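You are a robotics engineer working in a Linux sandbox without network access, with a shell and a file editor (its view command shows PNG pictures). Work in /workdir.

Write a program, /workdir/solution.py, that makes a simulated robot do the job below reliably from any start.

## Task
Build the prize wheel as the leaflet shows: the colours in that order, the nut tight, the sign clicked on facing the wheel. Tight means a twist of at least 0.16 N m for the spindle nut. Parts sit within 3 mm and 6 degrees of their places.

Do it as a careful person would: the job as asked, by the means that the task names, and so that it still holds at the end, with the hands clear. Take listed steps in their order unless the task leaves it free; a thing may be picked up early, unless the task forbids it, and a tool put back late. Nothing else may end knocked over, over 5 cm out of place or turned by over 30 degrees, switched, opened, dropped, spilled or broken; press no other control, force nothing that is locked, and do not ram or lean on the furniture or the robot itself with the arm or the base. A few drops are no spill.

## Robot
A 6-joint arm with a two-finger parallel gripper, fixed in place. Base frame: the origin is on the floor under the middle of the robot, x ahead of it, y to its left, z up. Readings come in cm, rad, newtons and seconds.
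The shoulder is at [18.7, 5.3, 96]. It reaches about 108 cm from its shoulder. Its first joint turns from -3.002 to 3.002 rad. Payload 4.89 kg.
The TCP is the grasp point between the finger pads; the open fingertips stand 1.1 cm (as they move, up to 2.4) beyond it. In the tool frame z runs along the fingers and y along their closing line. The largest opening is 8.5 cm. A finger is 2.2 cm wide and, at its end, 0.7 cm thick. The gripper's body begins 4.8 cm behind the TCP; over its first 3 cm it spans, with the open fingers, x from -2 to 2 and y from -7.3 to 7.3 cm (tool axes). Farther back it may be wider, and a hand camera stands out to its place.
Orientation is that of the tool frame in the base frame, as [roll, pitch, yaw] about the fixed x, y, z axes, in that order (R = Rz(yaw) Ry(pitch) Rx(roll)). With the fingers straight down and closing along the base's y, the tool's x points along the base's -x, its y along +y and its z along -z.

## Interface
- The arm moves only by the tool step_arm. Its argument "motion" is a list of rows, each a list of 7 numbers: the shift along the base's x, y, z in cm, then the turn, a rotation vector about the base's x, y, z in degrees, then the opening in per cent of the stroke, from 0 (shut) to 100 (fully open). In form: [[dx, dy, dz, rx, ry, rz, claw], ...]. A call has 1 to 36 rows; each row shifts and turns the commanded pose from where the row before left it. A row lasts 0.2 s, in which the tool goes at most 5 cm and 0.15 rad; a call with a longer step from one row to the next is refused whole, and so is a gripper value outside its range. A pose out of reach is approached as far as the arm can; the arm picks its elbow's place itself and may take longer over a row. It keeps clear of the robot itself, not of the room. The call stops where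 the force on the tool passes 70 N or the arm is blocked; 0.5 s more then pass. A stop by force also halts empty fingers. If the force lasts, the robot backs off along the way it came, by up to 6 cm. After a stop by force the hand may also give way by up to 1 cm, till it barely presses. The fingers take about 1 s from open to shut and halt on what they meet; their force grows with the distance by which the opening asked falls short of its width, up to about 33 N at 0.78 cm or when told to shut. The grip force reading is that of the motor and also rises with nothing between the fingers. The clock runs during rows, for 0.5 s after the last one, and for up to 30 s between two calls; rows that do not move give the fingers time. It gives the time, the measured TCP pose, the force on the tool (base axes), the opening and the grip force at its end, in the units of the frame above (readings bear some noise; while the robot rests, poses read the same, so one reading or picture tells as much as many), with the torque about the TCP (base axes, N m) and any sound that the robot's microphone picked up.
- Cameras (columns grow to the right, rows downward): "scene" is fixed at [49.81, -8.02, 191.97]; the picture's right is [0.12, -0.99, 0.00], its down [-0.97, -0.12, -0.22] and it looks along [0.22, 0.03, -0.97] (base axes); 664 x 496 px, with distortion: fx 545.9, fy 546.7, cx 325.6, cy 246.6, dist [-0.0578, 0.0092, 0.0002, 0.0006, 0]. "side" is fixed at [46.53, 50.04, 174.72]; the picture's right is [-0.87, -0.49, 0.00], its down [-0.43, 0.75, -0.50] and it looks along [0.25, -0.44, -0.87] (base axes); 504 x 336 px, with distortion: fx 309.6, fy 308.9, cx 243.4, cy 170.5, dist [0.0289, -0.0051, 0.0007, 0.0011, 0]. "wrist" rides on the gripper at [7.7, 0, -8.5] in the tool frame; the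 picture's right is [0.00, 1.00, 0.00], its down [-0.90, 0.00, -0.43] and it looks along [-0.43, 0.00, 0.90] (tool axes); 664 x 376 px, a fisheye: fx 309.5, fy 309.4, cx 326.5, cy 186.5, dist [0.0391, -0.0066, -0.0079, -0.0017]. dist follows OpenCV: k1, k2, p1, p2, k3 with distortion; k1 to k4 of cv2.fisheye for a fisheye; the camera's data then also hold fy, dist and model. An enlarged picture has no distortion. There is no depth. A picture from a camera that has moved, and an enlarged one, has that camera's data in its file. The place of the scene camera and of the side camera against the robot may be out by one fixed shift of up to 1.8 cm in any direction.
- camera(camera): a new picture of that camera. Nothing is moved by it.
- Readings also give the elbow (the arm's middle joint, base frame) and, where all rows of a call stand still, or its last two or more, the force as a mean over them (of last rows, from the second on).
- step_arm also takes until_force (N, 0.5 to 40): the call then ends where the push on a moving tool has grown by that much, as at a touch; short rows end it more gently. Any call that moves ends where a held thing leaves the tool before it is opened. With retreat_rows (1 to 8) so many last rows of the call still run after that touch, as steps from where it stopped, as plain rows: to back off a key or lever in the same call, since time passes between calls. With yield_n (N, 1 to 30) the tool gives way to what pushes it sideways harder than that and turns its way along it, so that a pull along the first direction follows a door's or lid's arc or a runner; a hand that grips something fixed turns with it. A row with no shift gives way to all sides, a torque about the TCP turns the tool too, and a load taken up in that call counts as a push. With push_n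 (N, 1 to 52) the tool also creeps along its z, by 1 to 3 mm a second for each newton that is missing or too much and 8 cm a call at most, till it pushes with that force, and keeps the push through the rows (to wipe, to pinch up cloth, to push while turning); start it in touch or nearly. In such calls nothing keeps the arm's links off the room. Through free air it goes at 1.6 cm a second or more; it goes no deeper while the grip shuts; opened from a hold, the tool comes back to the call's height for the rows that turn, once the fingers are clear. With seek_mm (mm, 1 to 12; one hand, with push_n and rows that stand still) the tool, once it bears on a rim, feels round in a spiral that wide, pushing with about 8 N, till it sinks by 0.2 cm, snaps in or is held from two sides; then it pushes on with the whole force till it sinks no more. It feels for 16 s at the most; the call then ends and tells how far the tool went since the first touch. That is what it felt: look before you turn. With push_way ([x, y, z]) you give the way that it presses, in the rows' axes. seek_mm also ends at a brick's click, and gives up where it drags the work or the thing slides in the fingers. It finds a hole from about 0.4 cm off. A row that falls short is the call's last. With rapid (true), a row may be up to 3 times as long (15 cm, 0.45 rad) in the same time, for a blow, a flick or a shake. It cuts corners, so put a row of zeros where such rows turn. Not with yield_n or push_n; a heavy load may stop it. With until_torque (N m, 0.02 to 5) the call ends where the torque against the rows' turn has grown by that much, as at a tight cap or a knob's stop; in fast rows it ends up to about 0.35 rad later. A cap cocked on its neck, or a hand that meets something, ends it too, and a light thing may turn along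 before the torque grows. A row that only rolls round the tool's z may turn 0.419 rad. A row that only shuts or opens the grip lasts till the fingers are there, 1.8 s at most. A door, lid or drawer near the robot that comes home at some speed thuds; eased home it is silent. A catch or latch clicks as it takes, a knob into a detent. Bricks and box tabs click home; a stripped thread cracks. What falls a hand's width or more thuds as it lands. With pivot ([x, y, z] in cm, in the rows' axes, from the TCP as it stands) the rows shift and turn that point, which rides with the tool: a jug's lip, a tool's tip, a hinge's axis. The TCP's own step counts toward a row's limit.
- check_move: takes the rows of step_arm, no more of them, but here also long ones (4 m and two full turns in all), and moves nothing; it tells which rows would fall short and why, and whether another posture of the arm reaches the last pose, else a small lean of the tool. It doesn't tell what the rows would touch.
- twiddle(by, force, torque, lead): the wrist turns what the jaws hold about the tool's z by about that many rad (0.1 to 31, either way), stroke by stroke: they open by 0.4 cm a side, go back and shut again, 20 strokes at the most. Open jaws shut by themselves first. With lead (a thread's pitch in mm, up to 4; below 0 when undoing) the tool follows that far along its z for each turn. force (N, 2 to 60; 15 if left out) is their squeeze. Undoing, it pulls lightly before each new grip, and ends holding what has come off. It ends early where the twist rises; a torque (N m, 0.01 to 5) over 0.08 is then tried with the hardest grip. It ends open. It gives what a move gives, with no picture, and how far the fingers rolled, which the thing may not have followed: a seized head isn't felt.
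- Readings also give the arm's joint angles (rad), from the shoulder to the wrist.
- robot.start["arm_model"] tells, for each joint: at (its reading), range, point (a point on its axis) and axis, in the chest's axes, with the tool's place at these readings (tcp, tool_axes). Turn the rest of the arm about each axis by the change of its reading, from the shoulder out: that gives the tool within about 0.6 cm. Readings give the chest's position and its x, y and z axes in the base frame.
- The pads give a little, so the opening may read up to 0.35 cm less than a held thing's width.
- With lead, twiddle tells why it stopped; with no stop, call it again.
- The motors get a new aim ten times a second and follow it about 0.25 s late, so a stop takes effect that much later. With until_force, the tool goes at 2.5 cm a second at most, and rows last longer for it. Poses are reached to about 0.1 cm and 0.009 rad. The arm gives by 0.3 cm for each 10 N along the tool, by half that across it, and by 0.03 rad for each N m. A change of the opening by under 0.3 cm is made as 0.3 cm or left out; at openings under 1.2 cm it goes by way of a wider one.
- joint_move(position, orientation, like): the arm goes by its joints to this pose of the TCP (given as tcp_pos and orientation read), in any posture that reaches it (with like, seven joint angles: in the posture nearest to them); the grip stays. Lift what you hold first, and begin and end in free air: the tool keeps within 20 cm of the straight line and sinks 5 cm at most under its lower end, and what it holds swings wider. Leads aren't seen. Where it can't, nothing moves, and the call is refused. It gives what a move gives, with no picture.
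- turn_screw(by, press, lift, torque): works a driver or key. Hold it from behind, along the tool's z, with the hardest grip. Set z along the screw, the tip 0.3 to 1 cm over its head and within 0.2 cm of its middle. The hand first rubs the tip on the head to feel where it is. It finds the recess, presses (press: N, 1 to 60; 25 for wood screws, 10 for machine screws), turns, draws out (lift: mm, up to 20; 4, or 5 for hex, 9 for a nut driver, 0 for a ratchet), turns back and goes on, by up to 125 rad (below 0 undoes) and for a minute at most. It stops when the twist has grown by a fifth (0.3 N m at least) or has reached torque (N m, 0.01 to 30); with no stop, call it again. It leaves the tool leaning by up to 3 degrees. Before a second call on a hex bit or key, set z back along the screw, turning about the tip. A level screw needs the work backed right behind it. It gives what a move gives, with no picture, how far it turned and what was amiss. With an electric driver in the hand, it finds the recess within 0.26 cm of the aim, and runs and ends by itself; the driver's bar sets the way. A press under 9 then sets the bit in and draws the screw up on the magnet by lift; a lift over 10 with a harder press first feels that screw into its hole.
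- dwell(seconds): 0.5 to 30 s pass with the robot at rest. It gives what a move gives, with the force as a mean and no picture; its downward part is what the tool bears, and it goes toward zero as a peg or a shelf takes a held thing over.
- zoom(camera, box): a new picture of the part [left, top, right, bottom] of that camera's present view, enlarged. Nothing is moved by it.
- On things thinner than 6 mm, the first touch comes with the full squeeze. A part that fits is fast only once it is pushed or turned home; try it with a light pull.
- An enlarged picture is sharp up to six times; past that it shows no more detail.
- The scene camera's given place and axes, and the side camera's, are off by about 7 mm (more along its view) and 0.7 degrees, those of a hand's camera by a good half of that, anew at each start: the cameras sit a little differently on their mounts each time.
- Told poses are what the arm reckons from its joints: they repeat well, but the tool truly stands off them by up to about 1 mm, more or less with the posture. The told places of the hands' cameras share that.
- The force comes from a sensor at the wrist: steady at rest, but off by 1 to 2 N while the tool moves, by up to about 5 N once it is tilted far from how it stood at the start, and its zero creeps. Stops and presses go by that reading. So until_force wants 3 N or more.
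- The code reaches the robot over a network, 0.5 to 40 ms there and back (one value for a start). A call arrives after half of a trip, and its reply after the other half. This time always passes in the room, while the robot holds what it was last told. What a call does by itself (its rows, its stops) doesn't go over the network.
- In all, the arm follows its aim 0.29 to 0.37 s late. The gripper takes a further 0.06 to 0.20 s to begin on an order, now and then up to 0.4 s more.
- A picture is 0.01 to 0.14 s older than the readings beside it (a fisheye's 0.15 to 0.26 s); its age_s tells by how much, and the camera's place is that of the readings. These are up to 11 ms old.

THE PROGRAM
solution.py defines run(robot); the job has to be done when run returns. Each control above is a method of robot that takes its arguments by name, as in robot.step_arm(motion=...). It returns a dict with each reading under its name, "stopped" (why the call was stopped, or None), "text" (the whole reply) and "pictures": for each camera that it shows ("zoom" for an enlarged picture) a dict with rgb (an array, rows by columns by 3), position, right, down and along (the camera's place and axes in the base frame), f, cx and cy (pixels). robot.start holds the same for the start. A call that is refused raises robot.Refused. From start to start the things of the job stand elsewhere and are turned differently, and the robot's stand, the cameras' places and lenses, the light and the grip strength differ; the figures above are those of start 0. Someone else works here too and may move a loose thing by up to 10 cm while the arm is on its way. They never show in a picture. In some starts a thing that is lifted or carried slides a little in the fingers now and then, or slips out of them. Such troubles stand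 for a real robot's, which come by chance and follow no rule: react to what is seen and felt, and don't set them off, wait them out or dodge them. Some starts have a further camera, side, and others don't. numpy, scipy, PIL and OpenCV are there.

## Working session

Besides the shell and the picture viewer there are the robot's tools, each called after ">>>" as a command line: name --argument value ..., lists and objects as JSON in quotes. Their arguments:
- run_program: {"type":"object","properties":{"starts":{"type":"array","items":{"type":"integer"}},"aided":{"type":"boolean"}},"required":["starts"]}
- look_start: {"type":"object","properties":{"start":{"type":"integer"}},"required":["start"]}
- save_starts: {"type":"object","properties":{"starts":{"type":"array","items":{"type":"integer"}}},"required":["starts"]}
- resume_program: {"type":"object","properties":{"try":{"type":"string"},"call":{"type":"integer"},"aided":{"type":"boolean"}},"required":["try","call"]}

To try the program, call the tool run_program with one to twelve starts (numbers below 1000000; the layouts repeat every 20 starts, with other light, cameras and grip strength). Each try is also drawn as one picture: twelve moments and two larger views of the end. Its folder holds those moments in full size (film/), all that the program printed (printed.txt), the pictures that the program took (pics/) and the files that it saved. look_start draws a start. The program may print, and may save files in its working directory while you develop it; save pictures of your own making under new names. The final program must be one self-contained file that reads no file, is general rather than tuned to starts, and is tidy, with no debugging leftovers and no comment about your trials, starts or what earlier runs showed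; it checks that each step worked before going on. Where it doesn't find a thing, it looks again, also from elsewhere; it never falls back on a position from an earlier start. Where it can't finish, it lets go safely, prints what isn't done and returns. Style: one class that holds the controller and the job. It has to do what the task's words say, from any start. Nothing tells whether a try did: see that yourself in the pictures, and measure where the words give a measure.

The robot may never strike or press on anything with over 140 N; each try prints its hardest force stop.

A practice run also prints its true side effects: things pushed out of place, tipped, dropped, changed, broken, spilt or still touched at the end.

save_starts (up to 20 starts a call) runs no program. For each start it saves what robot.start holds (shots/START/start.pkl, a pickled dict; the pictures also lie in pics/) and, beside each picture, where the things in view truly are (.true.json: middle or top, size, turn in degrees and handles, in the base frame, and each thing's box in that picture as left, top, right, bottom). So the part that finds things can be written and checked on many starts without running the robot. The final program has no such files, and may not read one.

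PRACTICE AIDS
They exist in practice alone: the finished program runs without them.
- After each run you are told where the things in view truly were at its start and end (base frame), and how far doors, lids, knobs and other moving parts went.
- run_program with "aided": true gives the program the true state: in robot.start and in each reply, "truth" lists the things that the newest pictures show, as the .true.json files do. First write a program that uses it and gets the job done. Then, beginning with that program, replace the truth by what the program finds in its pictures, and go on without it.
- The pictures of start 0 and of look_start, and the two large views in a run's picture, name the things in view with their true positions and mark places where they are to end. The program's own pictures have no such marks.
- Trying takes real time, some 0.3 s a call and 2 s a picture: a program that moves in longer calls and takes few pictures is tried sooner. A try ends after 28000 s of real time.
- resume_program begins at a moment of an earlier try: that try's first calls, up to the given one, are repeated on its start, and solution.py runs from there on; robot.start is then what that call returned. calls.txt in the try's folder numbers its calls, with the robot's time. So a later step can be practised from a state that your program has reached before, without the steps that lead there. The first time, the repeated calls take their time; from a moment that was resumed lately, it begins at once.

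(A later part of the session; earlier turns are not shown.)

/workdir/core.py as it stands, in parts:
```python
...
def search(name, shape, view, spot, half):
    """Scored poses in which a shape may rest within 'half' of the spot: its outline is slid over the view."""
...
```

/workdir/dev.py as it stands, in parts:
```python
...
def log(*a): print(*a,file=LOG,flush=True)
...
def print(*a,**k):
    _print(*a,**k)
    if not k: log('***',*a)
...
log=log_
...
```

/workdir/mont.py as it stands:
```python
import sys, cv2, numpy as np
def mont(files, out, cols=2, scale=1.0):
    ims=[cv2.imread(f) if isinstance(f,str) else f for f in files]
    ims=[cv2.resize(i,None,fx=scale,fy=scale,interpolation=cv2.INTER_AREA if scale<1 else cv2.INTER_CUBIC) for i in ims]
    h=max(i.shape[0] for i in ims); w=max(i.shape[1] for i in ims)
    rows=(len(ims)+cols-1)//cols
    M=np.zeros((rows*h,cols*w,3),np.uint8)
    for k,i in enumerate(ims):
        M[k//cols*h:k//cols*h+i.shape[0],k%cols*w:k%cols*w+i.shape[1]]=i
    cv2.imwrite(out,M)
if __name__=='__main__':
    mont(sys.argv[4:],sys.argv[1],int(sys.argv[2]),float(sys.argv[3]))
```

```bash
cd /workdir; cat runs/020_start1/log.txt | cut -c1-170 | head -150
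```

```text
  #28 located foot 0.62 [66.4  0.4 78.9] err [-0.05 -0.05 -0.02] tilt 0.1/0 
#38 survey table 74.98 ['red', 'white', 'blue', 'yellow', 'green', 'pink', 'black', 'orange']
#38 step collar t=53
  #43 located collar 0.95 [61.7 51.2 75.7] err [ 0.03  0.06 -0.06] tilt 0.2/0 
  #51 load collar [0.48 1.  ] moved [ 0.07 -0.01  0.  ] [-0.   0.1 -0.7] err [-0.04 -0.01 -0.06] tilt 0.1/0
  #52 track foot True [0.77] moved [-0.03 -0.    0.  ] [-0.   0.   0.1] err [-0.09 -0.05 -0.07] tilt 0.0/0
   #54 step until_force=5 p [63.41  0.43 78.78] f [ 0.  -0.3  0.5] gap 2.97 | stopped in row 28: force
  #54 pushed collar True short 0.00
#56 step collar t=127
  #60 located collar 0.95 [63.5  0.4 77. ] err [-0.03  0.   -0.02] tilt 0.4/0 aside 0.06 above 0.00 turn 0.4
#60 step wheel t=132
  #64 located wheel 0.95 [63.4 27.2 77.3] err [-0.01 -0.06 -0.07] tilt 0.2/0 
  #72 load wheel [0.53 0.85] moved [ 0.05 -0.03  0.01] [ 0.  -0.1 -0. ] err [ 0.05 -0.02 -0.01] tilt 0.1/0
  #73 track foot True [0.91] moved [ 0.06 -0.01  0.  ] [0.  0.  0.9] err [-0.03 -0.02 -0.07] tilt 0.0/0
   #75 step until_force=5 p [63.39  0.38 81.5 ] f [ 0.7 -0.4 -2. ] gap 3.19 | stopped in row 23: force
  #75 pushed wheel True short 0.00
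#77 step wheel t=165
  #81 located wheel 0.96 [63.4  0.4 79.3] err [ 0.03 -0.02 -0.03] tilt 0.2/0 aside 0.04 above 0.00 turn 0.1
#81 step red t=170
  #85 located red 0.83 [ 60.2 -31.2  77.2] err [-0.02 -0.02 -0.11] tilt 0.6/0 
  #93 load red [0.68 0.83] moved [-0.04  0.02  0.03] [-0.4  0.3 -0.1] err [-0.09 -0.03 -0.07] tilt 0.3/1
  #94 track wheel True [0.96] moved [-0.04 -0.03 -0.02] [ 0.   0.1 -0. ] err [ 0.04 -0.04 -0.05] tilt 0.1/0
   #96 step until_force=5 p [71.3   0.35 81.64] f [ 0.4 -0.4  1.5] gap 1.21 | stopped in row 8: force
  #96 pushed red True short 0.00
#98 step red t=200
  #102 located red 0.76 [68.9  0.3 80.2] err [-0.15  0.04  0.4 ] tilt 1.9/0 aside 0.11 above 0.53 turn 2.0
  #102 track wheel True [0.91 0.87] moved [-0.01  0.02  0.  ] [-0.1  0.1 -0.2] err [ 0.03 -0.01 -0.05] tilt 0.2/0
  #105 refit red True [0.77 0.73 0.66] err [-0.14  0.05  0.33] tilt 2.6/0
  #110 load red [0.53 0.75] moved [-0.06 -0.08  0.  ] [ 0.3 -0.6  0. ] err [-0.15 -0.08  0.31] tilt 0.5/3
  #111 track wheel True [0.95] moved [ 0.01 -0.03 -0.  ] [ 0.  -0.1 -0.1] err [ 0.04 -0.04 -0.05] tilt 0.1/0
   #113 step until_force=5 p [71.35  0.31 82.27] f [ 0.3 -0.9  0.9] gap 1.21 | stopped in row 7: force
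  #113 pushed red False short 0.42
  #116 load red [0.71 0.78] moved [0.01 0.01 0.01] [ 0.3 -0.6 -0.1] err [-0.22 -0.07  0.39] tilt 0.5/2
  #117 track wheel True [0.96] moved [-0.    0.02 -0.01] [-0.  -0.  -0.1] err [ 0.04 -0.02 -0.06] tilt 0.1/0
   #119 step until_force=5 p [71.4   0.36 82.27] f [-0.4 -0.3  1.3] gap 1.21 | stopped in row 7: force
  #119 pushed red False short 0.46
  #122 load red [0.71 0.78] moved [0.03 0.02 0.01] [-0.1  0.1 -0.1] err [-0.12 -0.06  0.44] tilt 0.4/3
  #123 track wheel True [0.95] moved [-0.  0.  0.] [ 0.   0.  -0.1] err [ 0.04 -0.01 -0.06] tilt 0.1/0
   #125 step until_force=5 p [71.36  0.36 82.28] f [ 0.1 -0.7  1.5] gap 1.21 | stopped in row 7: force
  #125 pushed red False short 0.46
*** Setback: the red does not go into its place.
   #128 step until_force=3 p [69.83 24.79 80.  ] f [-0.1 -0.7  1.1] gap 1.21 | stopped in row 10: force
#130 step red t=248
  #134 located red 0.71 [67.7 24.8 77.2] err [ 0.02 -0.03 -0.12] tilt 0.4/0 
  #142 load red [0.8  0.85] moved [-0.01  0.02  0.03] [-0.  -0.3 -0.1] err [-0.08 -0.06 -0.08] tilt 0.3/0
  #143 track wheel True [0.95] moved [0.   0.   0.03] [ 0.  0. -0.] err [ 0.04 -0.01 -0.03] tilt 0.1/0
   #145 step until_force=5 p [71.3   0.3  81.68] f [0.1 0.  1.1] gap 1.21 | stopped in row 8: force
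  #145 pushed red True short 0.00
#147 step red t=275
  #151 located red 0.73 [68.9  0.3 80.2] err [-0.2   0.02  0.41] tilt 2.9/0 aside 0.15 above 0.52 turn 3.0
  #151 track wheel True [0.93 0.92] moved [-0.01  0.01  0.  ] [-0.  -0.  -0.2] err [ 0.02  0.   -0.03] tilt 0.1/0
  #159 load red [0.76 0.84] moved [-0.04 -0.02  0.02] [-0.   0.6 -0.1] err [-0.03  0.01 -0.03] tilt 0.6/0
  #160 track wheel True [0.96] moved [ 0.   -0.01 -0.01] [ 0.   0.1 -0. ] err [ 0.03 -0.01 -0.04] tilt 0.1/0
   #162 step until_force=5 p [71.33  0.28 81.66] f [ 0.1 -0.9  1.1] gap 1.21 | stopped in row 8: force
  #162 pushed red True short 0.00
#164 step red t=300
  #168 located red 0.74 [69.   0.3 80.1] err [-0.13  0.02  0.29] tilt 3.5/0 aside 0.07 above 0.41 turn 3.6
  #168 track wheel True [0.93 0.91] moved [ 0.02 -0.   -0.02] [-0.  -0.2 -0. ] err [ 0.04 -0.01 -0.06] tilt 0.0/0
  #176 load red [0.61 0.81] moved [-0.16 -0.03 -0.  ] [ 0.6 -0.9 -0.3] err [-0.24 -0.02  0.06] tilt 0.9/6
  #177 track wheel True [0.95] moved [-0.01  0.01  0.02] [ 0.   0.2 -0.1] err [ 0.04 -0.   -0.04] tilt 0.1/0
   #179 step until_force=5 p [71.45  0.33 82.24] f [ 0.5 -0.5  1.4] gap 1.21 | stopped in row 6: force
  #179 pushed red False short 0.42
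  #182 load red [0.67 0.77] moved [-0.03  0.01 -0.01] [ 0.5 -0.9 -0.5] err [-0.18  0.03  0.09] tilt 0.9/6
  #183 track wheel True [0.95] moved [-0.01  0.   -0.02] [-0.1 -0.   0.2] err [ 0.03  0.   -0.06] tilt 0.1/0
   #185 step until_force=5 p [71.56  0.28 82.23] f [-0.4  0.1  0.8] gap 1.21 | stopped in row 7: force
  #185 pushed red False short 0.46
  #188 load red [0.64 0.82] moved [-0.02  0.03 -0.01] [ 0.  -0.6  0.3] err [-0.21 -0.05  0.2 ] tilt 0.3/6
  #189 track wheel True [0.95] moved [-0.01  0.01 -0.01] [ 0.   0.  -0.3] err [ 0.02  0.01 -0.06] tilt 0.1/0
   #191 step until_force=5 p [71.51  0.27 82.18] f [-0.4 -0.5  0.3] gap 1.21 | stopped in row 7: force
  #191 pushed red False short 0.42
*** Setback: the red does not go into its place.
   #194 step until_force=3 p [70.07 24.79 79.86] f [ 0.6 -0.6  1.3] gap 1.21 | stopped in row 11: force
#196 step red t=349
  #200 located red 0.73 [67.8 24.8 77.2] err [-0.06 -0.05 -0.13] tilt 0.2/0 
  #208 load red [0.72 0.8 ] moved [-0.01  0.03  0.03] [-0.1  0.3 -0.2] err [-0.04  0.03 -0.1 ] tilt 0.5/0
  #209 track wheel True [0.96] moved [ 0.    0.01 -0.  ] [-0.   0.  -0.1] err [ 0.02  0.02 -0.06] tilt 0.1/0
   #211 step until_force=5 p [71.33  0.27 81.63] f [ 0.5 -0.5  4.3] gap 1.21 | 
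  #211 pushed red True short 0.00
#213 step red t=376
  #217 located red 0.71 [69.1  0.2 80.1] err [-0.04 -0.06  0.3 ] tilt 1.7/0 aside 0.07 above 0.45 turn 1.8
  #217 track wheel True [0.9  0.89] moved [ 0.   -0.02  0.05] [ 0.1  0.1 -0.1] err [ 0.03 -0.01 -0.02] tilt 0.2/0
  #220 refit red False [0.73 0.73 0.54] err [-0.04 -0.06  0.3 ] tilt 1.7/0
*** Setback: the red has been moved.
#221 step red t=386
  #225 located red 0.75 [68.9  0.3 80.2] err [-0.16 -0.03  0.39] tilt 2.1/0 aside 0.10 above 0.50 turn 2.3
  #225 track wheel True [0.93 0.91] moved [ 0.    0.01 -0.02] [-0.1 -0.1  0. ] err [ 0.03  0.01 -0.04] tilt 0.2/0
  #228 refit red True [0.76 0.7  0.66] err [-0.14 -0.02  0.36] tilt 2.3/0
  #233 load red [0.73 0.76] moved [-0.01 -0.    0.01] [-0.3  0.3 -0.2] err [-0.13 -0.02  0.43] tilt 0.7/3
  #234 track wheel True [0.95] moved [-0.01 -0.   -0.01] [ 0.  -0.1 -0. ] err [ 0.02  0.   -0.05] tilt 0.1/0
   #236 step until_force=5 p [71.26  0.22 82.29] f [ 0.3 -0.6  1.2] gap 1.21 | stopped in row 6: force
  #236 pushed red False short 0.41
  #239 load red [0.64 0.75] moved [-0.06 -0.05  0.01] [ 0.3 -0.5  0.1] err [-0.24 -0.06  0.36] tilt 0.4/2
  #240 track wheel True [0.96] moved [-0.   -0.01  0.01] [0. 0. 0.] err [ 0.02 -0.01 -0.04] tilt 0.1/0
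   #242 step until_force=5 p [71.32  0.29 82.28] f [ 0.3 -0.5  1. ] gap 1.21 | stopped in row 7: force
  #242 pushed red False short 0.41
  #245 load red [0.52 0.76] moved [0.01 0.04 0.01] [-0.1 -0.8  0.1] err [-0.17  0.03  0.43] tilt 0.7/2
  #246 track wheel True [0.95] moved [ 0.01  0.02 -0.  ] [-0.  0.  0.] err [ 0.03  0.01 -0.04] tilt 0.1/0
   #248 step until_force=5 p [71.35  0.28 82.27] f [ 0.6 -0.3  0.4] gap 1.21 | stopped in row 7: force
  #248 pushed red False short 0.45
*** Setback: the red does not go into its place.
   #251 step until_force=3 p [69.88 24.79 80.03] f [ 0.9 -0.5  0.9] gap 1.21 | stopped in row 10: force
#253 step red t=433
  #257 located red 0.71 [67.8 24.8 77.2] err [-0.03  0.01 -0.08] tilt 0.8/0 
  #265 load red [0.76 0.85] moved [-0.02  0.01  0.03] [-0.1 -0.3 -0.4] err [-0.01  0.03 -0.02] tilt 0.3/1
  #266 track wheel True [0.96] moved [ 0. -0.  0.] [ 0. -0.  0.] err [ 0.04  0.01 -0.04] tilt 0.1/0
   #268 step until_force=5 p [71.23  0.19 81.7 ] f [ 0.5 -0.4  0.7] gap 1.21 | stopped in row 8: force
  #268 pushed red True short 0.00
#270 step red t=460
  #274 located red 0.73 [68.9  0.3 80.2] err [-0.2  -0.03  0.4 ] tilt 3.0/0 aside 0.15 above 0.52 turn 3.1
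  #274 track wheel True [0.93 0.91] moved [ 0.   -0.    0.01] [ 0.  -0.  -0.3] err [ 0.04  0.01 -0.03] tilt 0.1/0
  #282 load red [0.79 0.89] moved [-0.03  0.01 -0.01] [ 0.   0.5 -0. ] err [-0.11 -0.02  0.04] tilt 0.7/1
  #283 track wheel True [0.96] moved [ 0.01 -0.01 -0.03] [0.  0.  0.1] err [ 0.05  0.   -0.06] tilt 0.1/0
   #285 step until_force=5 p [71.32  0.22 81.81] f [ 0.4 -0.4  0.7] gap 1.21 | stopped in row 8: force
  #285 pushed red True short 0.00
*** Not done: not fitted: red, white, blue, yellow, green, pink, black, orange, cover, nut, post, arrow, sign.
```

```bash
cd /workdir && python3 mont.py v/a.png 3 0.7 runs/020_start1/d102_loc_red.jpg runs/020_start1/d102_track_wheel.jpg runs/020_start1/d085_loc_red.jpg; grep -v "step until\|track\|pushed.*True" runs/020_start2/log.txt | cut -c1-200 | sed -n '1,200p' | grep -v "^#" | awk '/located/ && !/aside/ {next} {print}' | head -90
```

```text
  #52 load collar [0.92 1.  ] moved [0.01 0.02 0.01] [0.  0.  0.1] err [ 0.05 -0.04  0.03] tilt 0.1/0
  #61 located collar 0.91 [67.2 -0.5 76.9] err [ 0.12 -0.   -0.06] tilt 1.1/0 aside 0.04 above -0.06 turn 1.1
  #73 load wheel [0.74 0.85] moved [0.01 0.02 0.01] [ 0.  -0.  -0.1] err [ 0.04  0.   -0.01] tilt 0.3/0
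  #82 located wheel 0.95 [67.2 -0.5 79.3] err [ 0.01 -0.03 -0.02] tilt 0.0/0 aside 0.05 above -0.00 turn 0.2
  #94 load red [0.76 0.88] moved [ 0.02 -0.01  0.03] [-0.2 -0.3  0.1] err [-0.04  0.    0.  ] tilt 0.5/1
  #103 located red 0.73 [72.7  0.6 79.7] err [ 0.03 -0.09 -0.1 ] tilt 0.3/0 aside 0.02 above -0.00 turn 0.3
  #115 load white [0.74 0.83] moved [0.   0.02 0.02] [-0.   0.4 -0.6] err [-0.    0.02 -0.07] tilt 0.2/0
  #124 located white 0.83 [72.  -3.7 79.6] err [ 0.05  0.02 -0.17] tilt 0.5/1 aside 0.11 above -0.09 turn 0.6
  #136 load blue [0.83 0.89] moved [-0.02 -0.    0.02] [ 0.2 -0.8  0.2] err [-0.03  0.01 -0.11] tilt 0.3/1
  #145 located blue 0.75 [68.3 -6.  79.6] err [ 0.04 -0.04 -0.09] tilt 1.9/2 aside 0.07 above -0.12 turn 1.6
  #158 load yellow [0.5 0.9] moved [0.08 0.01 0.01] [-0.9  0.9 -0.3] err [ 0.12  0.03 -0.1 ] tilt 1.9/1
  #167 located yellow 0.85 [64.2 -5.3 79.7] err [ 0.08 -0.06 -0.14] tilt 1.5/2 aside 0.06 above -0.07 turn 0.4
  #179 load green [0.61 0.87] moved [ 0.09 -0.01  0.02] [ 0.1 -0.1  0.2] err [ 0.05  0.01 -0.06] tilt 1.7/2
  #188 located green 0.72 [61.7 -1.7 80. ] err [ 0.04 -0.06  0.17] tilt 3.7/0 aside 0.02 above 0.14 turn 5.1
*** Setback: the pink has slipped out of the fingers.
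   #210 step  p [ 70.25 -17.88  88.77] f [-0.3 -1.1  0.2] gap 0.0 | stopped in row 11: the held thing left the tool; the commanded pose is now the measured one
*** Setback: the pink has slipped out of the fingers.
  #223 load pink [0.53 0.92] moved [ 0.04 -0.08  0.01] [0.7 0.5 0.6] err [ 0.01 -0.04 -0.12] tilt 1.0/0
  #232 located pink 0.89 [62.5  2.5 79.7] err [ 0.03 -0.06 -0.11] tilt 0.3/0 aside 0.01 above -0.04 turn 0.3
  #244 load black [0.62 0.92] moved [ 0.04 -0.08  0.01] [ 0.6 -0.5  0.2] err [ 0.02 -0.1  -0.08] tilt 0.9/0
  #253 located black 0.78 [66.2  5.  79.6] err [ 0.06  0.01 -0.23] tilt 0.7/0 aside 0.10 above -0.19 turn 0.7
  #266 load orange [0.81 0.9 ] moved [0.04 0.04 0.  ] [-0.1  0.3  0.1] err [-0.01 -0.09 -0.12] tilt 0.3/1
  #275 located orange 0.77 [70.4  4.2 79.6] err [ 0.08 -0.01 -0.15] tilt 0.7/0 aside 0.06 above -0.10 turn 0.8
  #287 load cover [0.77 0.96] moved [ 0.03  0.03 -0.  ] [-0.   0.   0.3] err [ 0.03 -0.06 -0.03] tilt 0.4/1
  #296 located cover 0.92 [67.2 -0.5 80.4] err [ 0.01 -0.06 -0.05] tilt 0.6/0 aside 0.01 above -0.05 turn 0.6
  #303 refit nut False [0.98 0.93 0.02] err [-3.65 -4.29  0.02] tilt 0.4/0
*** Setback: the nut has been moved.
  #306 recognise nut False [62.05 52.51 75.72] 2.5 err [-3.65 -4.29  0.02] tilt 0.4/0
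  #308 recognise nut True [62.05 52.51 75.72] 12 err [ 0.05 -0.02 -0.14] tilt 2.2/0
  #318 load nut [0.89 0.98] moved [ 0.01 -0.03 -0.  ] [-0.3 -0.1  0.6] err [-0.01  0.01  0.04] tilt 0.3/1
   #322 twid by=15 force=15 torque=0.3 lead=1.25 p [67.2  -0.5  84.91] f [-0.5 -0.5  0.4] gap 4.01 | fingers rolled: 14.992 strokes: 6
   #323 twid by=15 force=15 torque=0.3 lead=1.25 p [67.2  -0.5  84.68] f [0.  0.1 0.8] gap 3.91 | fingers rolled: 14.992 strokes: 6
   #324 twid by=15 force=15 torque=0.3 lead=1.25 p [67.17 -0.49 84.65] f [ 0.1 -0.4  0.6] gap 3.95 | fingers rolled: 7.662 strokes: 5 stopped: the twist at the wrist rose to the torque asked for
   #325 twid by=15 force=15 torque=0.3 lead=1.25 p [67.17 -0.5  84.65] f [0.4 0.  0.5] gap 3.95 | fingers rolled: 0.0 strokes: 2 stopped: the twist at the wrist rose to the torque asked for
  #331 located nut 0.98 [67.2 -0.5 82.4] err [-0.01  0.   -0.04] tilt 0.4/0 aside 0.02 above 0.01 turn 0.4
  #343 load post [0.5  0.86] moved [ 0.18  0.01 -1.09] [-0.1 -1.   0.4] err [ 0.06 -0.    0.11] tilt 1.2/3
   #348 step push_n=12 seek_mm=3 p [79.47  1.81 83.83] f [-1.2 -0.7  0.9] gap 1.6 | the tool went since the first touch: [0.19, 0.07, -1.79] stopped in row 3: it sank and bears again, or is held from 
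   #350 step push_n=12 seek_mm=3 p [79.33  1.82 83.62] f [-2.4 -4.6  7.3] gap 1.6 | the tool went since the first touch: [-0.12, 0.04, -0.1]
  #356 located post 0.80 [79.4  1.8 80.5] err [-0.   -0.07 -0.03] tilt 0.5/0 aside 0.07 above -0.01 turn 1.4
  #368 load arrow [0.8  0.91] moved [0.03 0.03 0.01] [0.6 0.1 0.3] err [ 0.05  0.04 -0.03] tilt 0.9/1
   #373 step push_n=10 seek_mm=3 p [79.24  1.94 84.92] f [ 0.2 -0.3  2.1] gap 2.43 | the tool went since the first touch: [0.14, 0.01, -2.41] stopped in row 3: it sank and bears again, or is held from
  #379 located arrow 0.80 [77.5  1.5 82.8] err [0.07 0.04 0.03] tilt 1.9/1 aside 0.35 above 0.05 turn 3.2
  lettering 0.242 yaw -90 true -90.0
  #393 load sign [0.66 0.91] moved [0.04 0.02 0.01] [ 0.1  0.5 -0.2] err [ 0.02 -0.02 -0.07] tilt 0.3/0
  #403 located sign 0.90 [79.4  1.8 86.4] err [ 0.03 -0.   -0.01] tilt 0.2/0 aside 0.04 above 0.00 turn 0.3
  lettering 0.251 yaw -81 true -81.0
*** The prize wheel is built.
```

View /workdir/v/a.png

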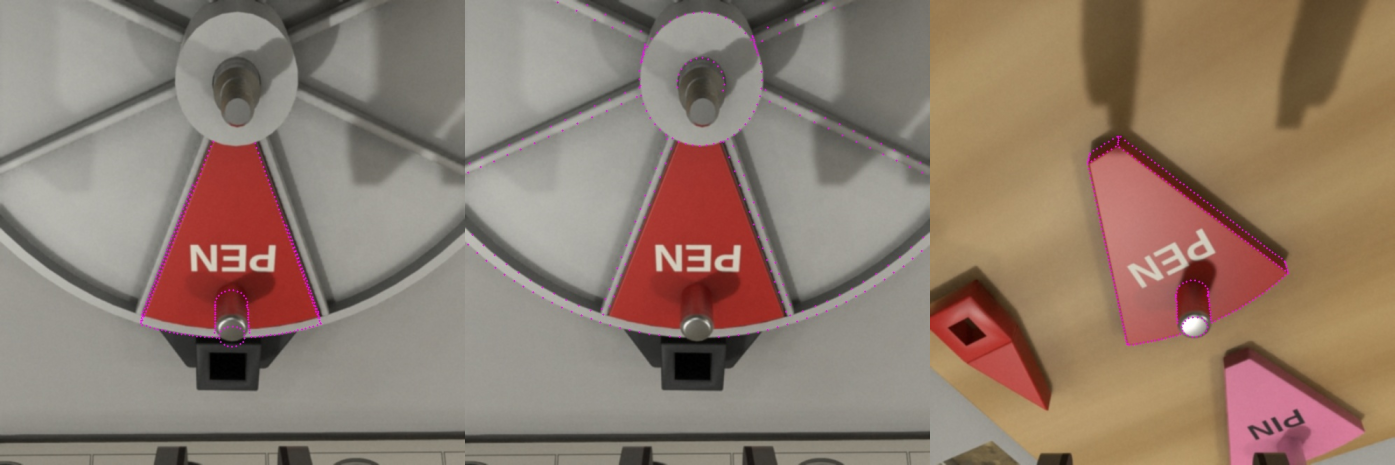

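```bash
cd /workdir && cat > lv.py <<'E'
#!/usr/bin/env python3
# anomalies in dev logs
import sys,re,glob
import numpy as np
for d in sys.argv[1:]:
    print('=====',d)
    L=open(d+'/log.txt').read().split('\n'); steps={}
    for l in L:
        m=re.match(r'#(\d+) step (\w+) t',l)
        if m: steps.setdefault(m[2],[]).append(int(m[1])); continue
        show=l.startswith(('***','    ')) and not l.startswith('    #') or 'False' in l and 'plan sign' not in l or 'left the tool' in l or 'aim-tool' in l or 'limit' in l or 'thud' in l or 'missing' in l or 'blocked' in l
        m=re.search(r'err \[([^\]]*)\] tilt ([\d.]+)/(\d+)',l)
        if m and 'recognise' not in l:
            e=np.array(m[1].split(),float)
            if np.abs(e[:2]).max()>.17 or abs(e[2]+.06)>.2 or abs(float(m[2])-int(m[3]))>2.6: show=True
        m=re.search(r'load.*moved \[([^\]]*)\]',l)
        if m and np.abs(np.array(m[1].split(),float)).max()>.25: show=True
        if 'seek' in l: l=re.sub(r' p \[.*touch:','',l)[:75]; show=True
        if 'survey' in l and "['red', 'white', 'blue', 'yellow', 'green', 'pink', 'black', 'orange']" not in l: show=True
        if show: print(re.sub(r' +',' ',l)[:165])
    print('steps',{k:v for k,v in steps.items() if len(v)!=2})
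E
chmod +x lv.py; ./lv.py runs/020_start4; sed -n '/step pink/,/load pink/p' runs/020_start2/log.txt | cut -c1-200 | head -20; sed -n '/load post/,/located post/p' runs/020_start2/log.txt | cut -c1-200;  sed -n '/load arrow/,/located arrow/p' runs/020_start2/log.txt | cut -c1-200
```

```text
===== runs/020_start4
 #244 pushed orange False short 0.29
 #256 located orange 0.75 [58.8 2.7 79.8] err [-0.01 0. -0.02] tilt 2.7/0 aside 0.02 above 0.09 turn 2.4
 #327 located arrow 0.86 [ 44.4 -38.4 76.6] err [-0.02 -0.04 0.05] tilt 2.9/0 
*** The prize wheel is built.
steps {'sign': [344, 360, 376, 396]}
#188 step pink t=375
  #192 located pink 0.87 [ 73.2 -29.8  77.2] err [ 0.06 -0.01 -0.11] tilt 0.4/0 
   #198 step until_force=12 p [ 75.42 -29.83  81.79] f [-0.3 -0.2 -0.5] gap 0.0 | stopped in row 6: the held thing left the tool; the commanded pose is now the measured one
*** Setback: the pink has slipped out of the fingers.
#199 step pink t=394
  #203 located pink 0.85 [ 73.4 -29.8  77.1] err [ 0.07  0.   -0.18] tilt 0.3/0 
   #210 step  p [ 70.25 -17.88  88.77] f [-0.3 -1.1  0.2] gap 0.0 | stopped in row 11: the held thing left the tool; the commanded pose is now the measured one
*** Setback: the pink has slipped out of the fingers.
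#211 step pink t=414
  #215 located pink 0.79 [ 70.3 -23.   77.2] err [-0.02 -0.02 -0.12] tilt 0.6/0 
  #223 load pink [0.53 0.92] moved [ 0.04 -0.08  0.01] [0.7 0.5 0.6] err [ 0.01 -0.04 -0.12] tilt 1.0/0
#228 step pink t=444
  #232 located pink 0.89 [62.5  2.5 79.7] err [ 0.03 -0.06 -0.11] tilt 0.3/0 aside 0.01 above -0.04 turn 0.3
  #232 track wheel True [0.76 0.81] moved [ 0.03 -0.03  0.01] [-0.4  0.  -0.2] err [ 0.07 -0.02 -0.02] tilt 0.1/0
#232 step black t=452
  #236 located black 0.79 [50.5 -6.4 76.3] err [ 0.1  -0.01 -0.15] tilt 0.2/0 
  #244 load black [0.62 0.92] moved [ 0.04 -0.08  0.01] [ 0.6 -0.5  0.2] err [ 0.02 -0.1  -0.08] tilt 0.9/0
  #245 track wheel True [0.73] moved [ 0.   -0.02  0.05] [ 0.1 -0.1  0.1] err [ 0.07 -0.04  0.03] tilt 0.0/0
   #247 step until_force=5 p [65.61  7.24 81.71] f [-0.1 -0.5  2.4] gap 1.2 | stopped in row 8: force
  #247 pushed black True short 0.00
  #343 load post [0.5  0.86] moved [ 0.18  0.01 -1.09] [-0.1 -1.   0.4] err [ 0.06 -0.    0.11] tilt 1.2/3
  #344 track foot True [0.79] moved [ 0.02  0.02 -0.  ] [ 0.  -0.  -0.1] err [ 0.07 -0.03 -0.05] tilt 0.0/0
   #346 step until_force=5 p [79.24  1.73 85.63] f [0.2 0.1 1.4] gap 1.6 | stopped in row 6: force
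   #347 step until_force=12 p [79.27  1.73 85.62] f [ 0.8 -0.1  1.2] gap 1.6 | stopped in row 5: force
   #348 step push_n=12 seek_mm=3 p [79.47  1.81 83.83] f [-1.2 -0.7  0.9] gap 1.6 | the tool went since the first touch: [0.19, 0.07, -1.79] stopped in row 3: it sank and bears again, or is held from 
   #349 step until_force=12 p [79.41  1.8  83.73] f [-2.3 -0.3  1. ] gap 1.6 | stopped in row 6: force
   #350 step push_n=12 seek_mm=3 p [79.33  1.82 83.62] f [-2.4 -4.6  7.3] gap 1.6 | the tool went since the first touch: [-0.12, 0.04, -0.1]
  #350 pushed post True short 0.00
#352 step post t=862
  #356 located post 0.80 [79.4  1.8 80.5] err [-0.   -0.07 -0.03] tilt 0.5/0 aside 0.07 above -0.01 turn 1.4
  #368 load arrow [0.8  0.91] moved [0.03 0.03 0.01] [0.6 0.1 0.3] err [ 0.05  0.04 -0.03] tilt 0.9/1
  #369 track post True [0.72] moved [-0.23  0.13  0.  ] [-0.   0.  -4.7] err [-0.28  0.01 -0.02] tilt 0.0/0
   #371 step until_force=5 p [79.06  1.95 87.48] f [-0.2 -0.1  0.1] gap 2.43 | stopped in row 6: force
   #372 step until_force=10 p [79.13  1.92 87.34] f [-0.1 -0.6  1.8] gap 2.43 | stopped in row 6: force
   #373 step push_n=10 seek_mm=3 p [79.24  1.94 84.92] f [ 0.2 -0.3  2.1] gap 2.43 | the tool went since the first touch: [0.14, 0.01, -2.41] stopped in row 3: it sank and bears again, or is held from
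  #373 pushed arrow True short 0.00
#375 step arrow t=915
  #379 located arrow 0.80 [77.5  1.5 82.8] err [0.07 0.04 0.03] tilt 1.9/1 aside 0.35 above 0.05 turn 3.2
```

View /workdir/runs/020_start4/film.png

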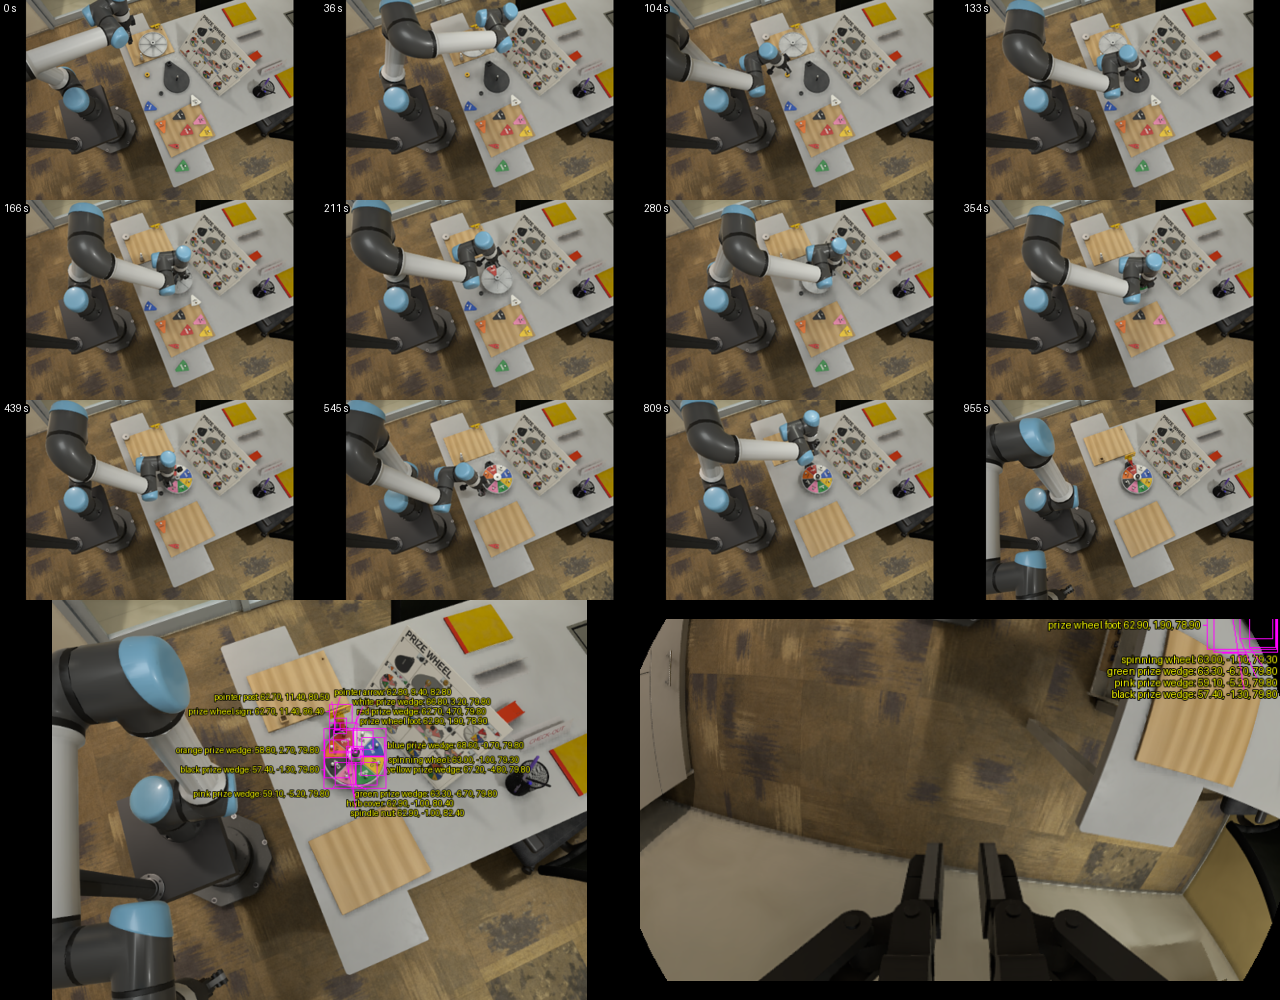

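```bash
cd /workdir && python3 mont.py v/a.png 3 0.7 runs/020_start2/d369_track_post.jpg runs/020_start2/d343_load_post.jpg runs/020_start2/d379_loc_arrow.jpg; grep -h "track post" runs/020_start[24]/log.txt | cut -c1-150; sed -n '/load orange/,/located orange/p' runs/020_start4/log.txt | cut -c1-160
```

```text
  #369 track post True [0.72] moved [-0.23  0.13  0.  ] [-0.   0.  -4.7] err [-0.28  0.01 -0.02] tilt 0.0/0
  #379 track post True [0.71 0.71] moved [ 0.33 -0.1  -0.  ] [0.  0.  1.4] err [ 0.05  0.   -0.02] tilt 0.0/0
  #394 track post True [0.88] moved [-0.05  0.03  0.  ] [-0.  -0.   1.6] err [ 0.    0.03 -0.02] tilt 0.0/0
  #403 track post True [0.61 0.82] moved [-0.08 -0.04  0.  ] [ 0.  0. -0.] err [-0.08 -0.02 -0.02] tilt 0.0/0
  #336 track post True [0.88] moved [ 0.03 -0.03  0.  ] [-0.   0.   1.3] err [-0.04 -0.09 -0.08] tilt 0.1/0
  #344 track post True [0.81 0.77] moved [ 0.01  0.02 -0.  ] [-0.  -0.  -2.6] err [-0.04 -0.07 -0.08] tilt 0.1/0
  #391 track post True [0.84] moved [ 0.03  0.06 -0.  ] [0.  0.  1.7] err [-0.   -0.01 -0.08] tilt 0.1/0
  #400 track post True [0.68 0.85] moved [ 0.    0.01 -0.  ] [ 0.   0.  -0.5] err [-0.    0.   -0.08] tilt 0.1/0
  #241 load orange [0.81 0.92] moved [-0.02 -0.03  0.02] [ 0.5 -0.3 -0.4] err [-0.06 -0.04 -0.18] tilt 0.5/0
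  #242 track wheel True [0.78] moved [-0.02 -0.03  0.03] [ 0.2 -0.2  0.2] err [-0.08 -0.06 -0.05] tilt 0.4/0
   #244 step until_force=5 p [57.2   4.28 82.07] f [0.6 0.5 0.6] gap 1.2 | stopped in row 7: force
  #244 pushed orange False short 0.29
  #247 load orange [0.67 0.89] moved [0.03 0.01 0.02] [-1.5 -0.1  0.3] err [ 0.02 -0.04 -0.19] tilt 1.2/2
  #248 track wheel True [0.77] moved [ 0.01 -0.    0.  ] [-0.  -0.   0.5] err [-0.07 -0.07 -0.05] tilt 0.4/0
   #250 step until_force=5 p [57.21  4.12 81.77] f [0.8 0.9 1.2] gap 1.2 | stopped in row 8: force
  #250 pushed orange True short 0.00
#252 step orange t=491
  #256 located orange 0.75 [58.8  2.7 79.8] err [-0.01  0.   -0.02] tilt 2.7/0 aside 0.02 above 0.09 turn 2.4
```

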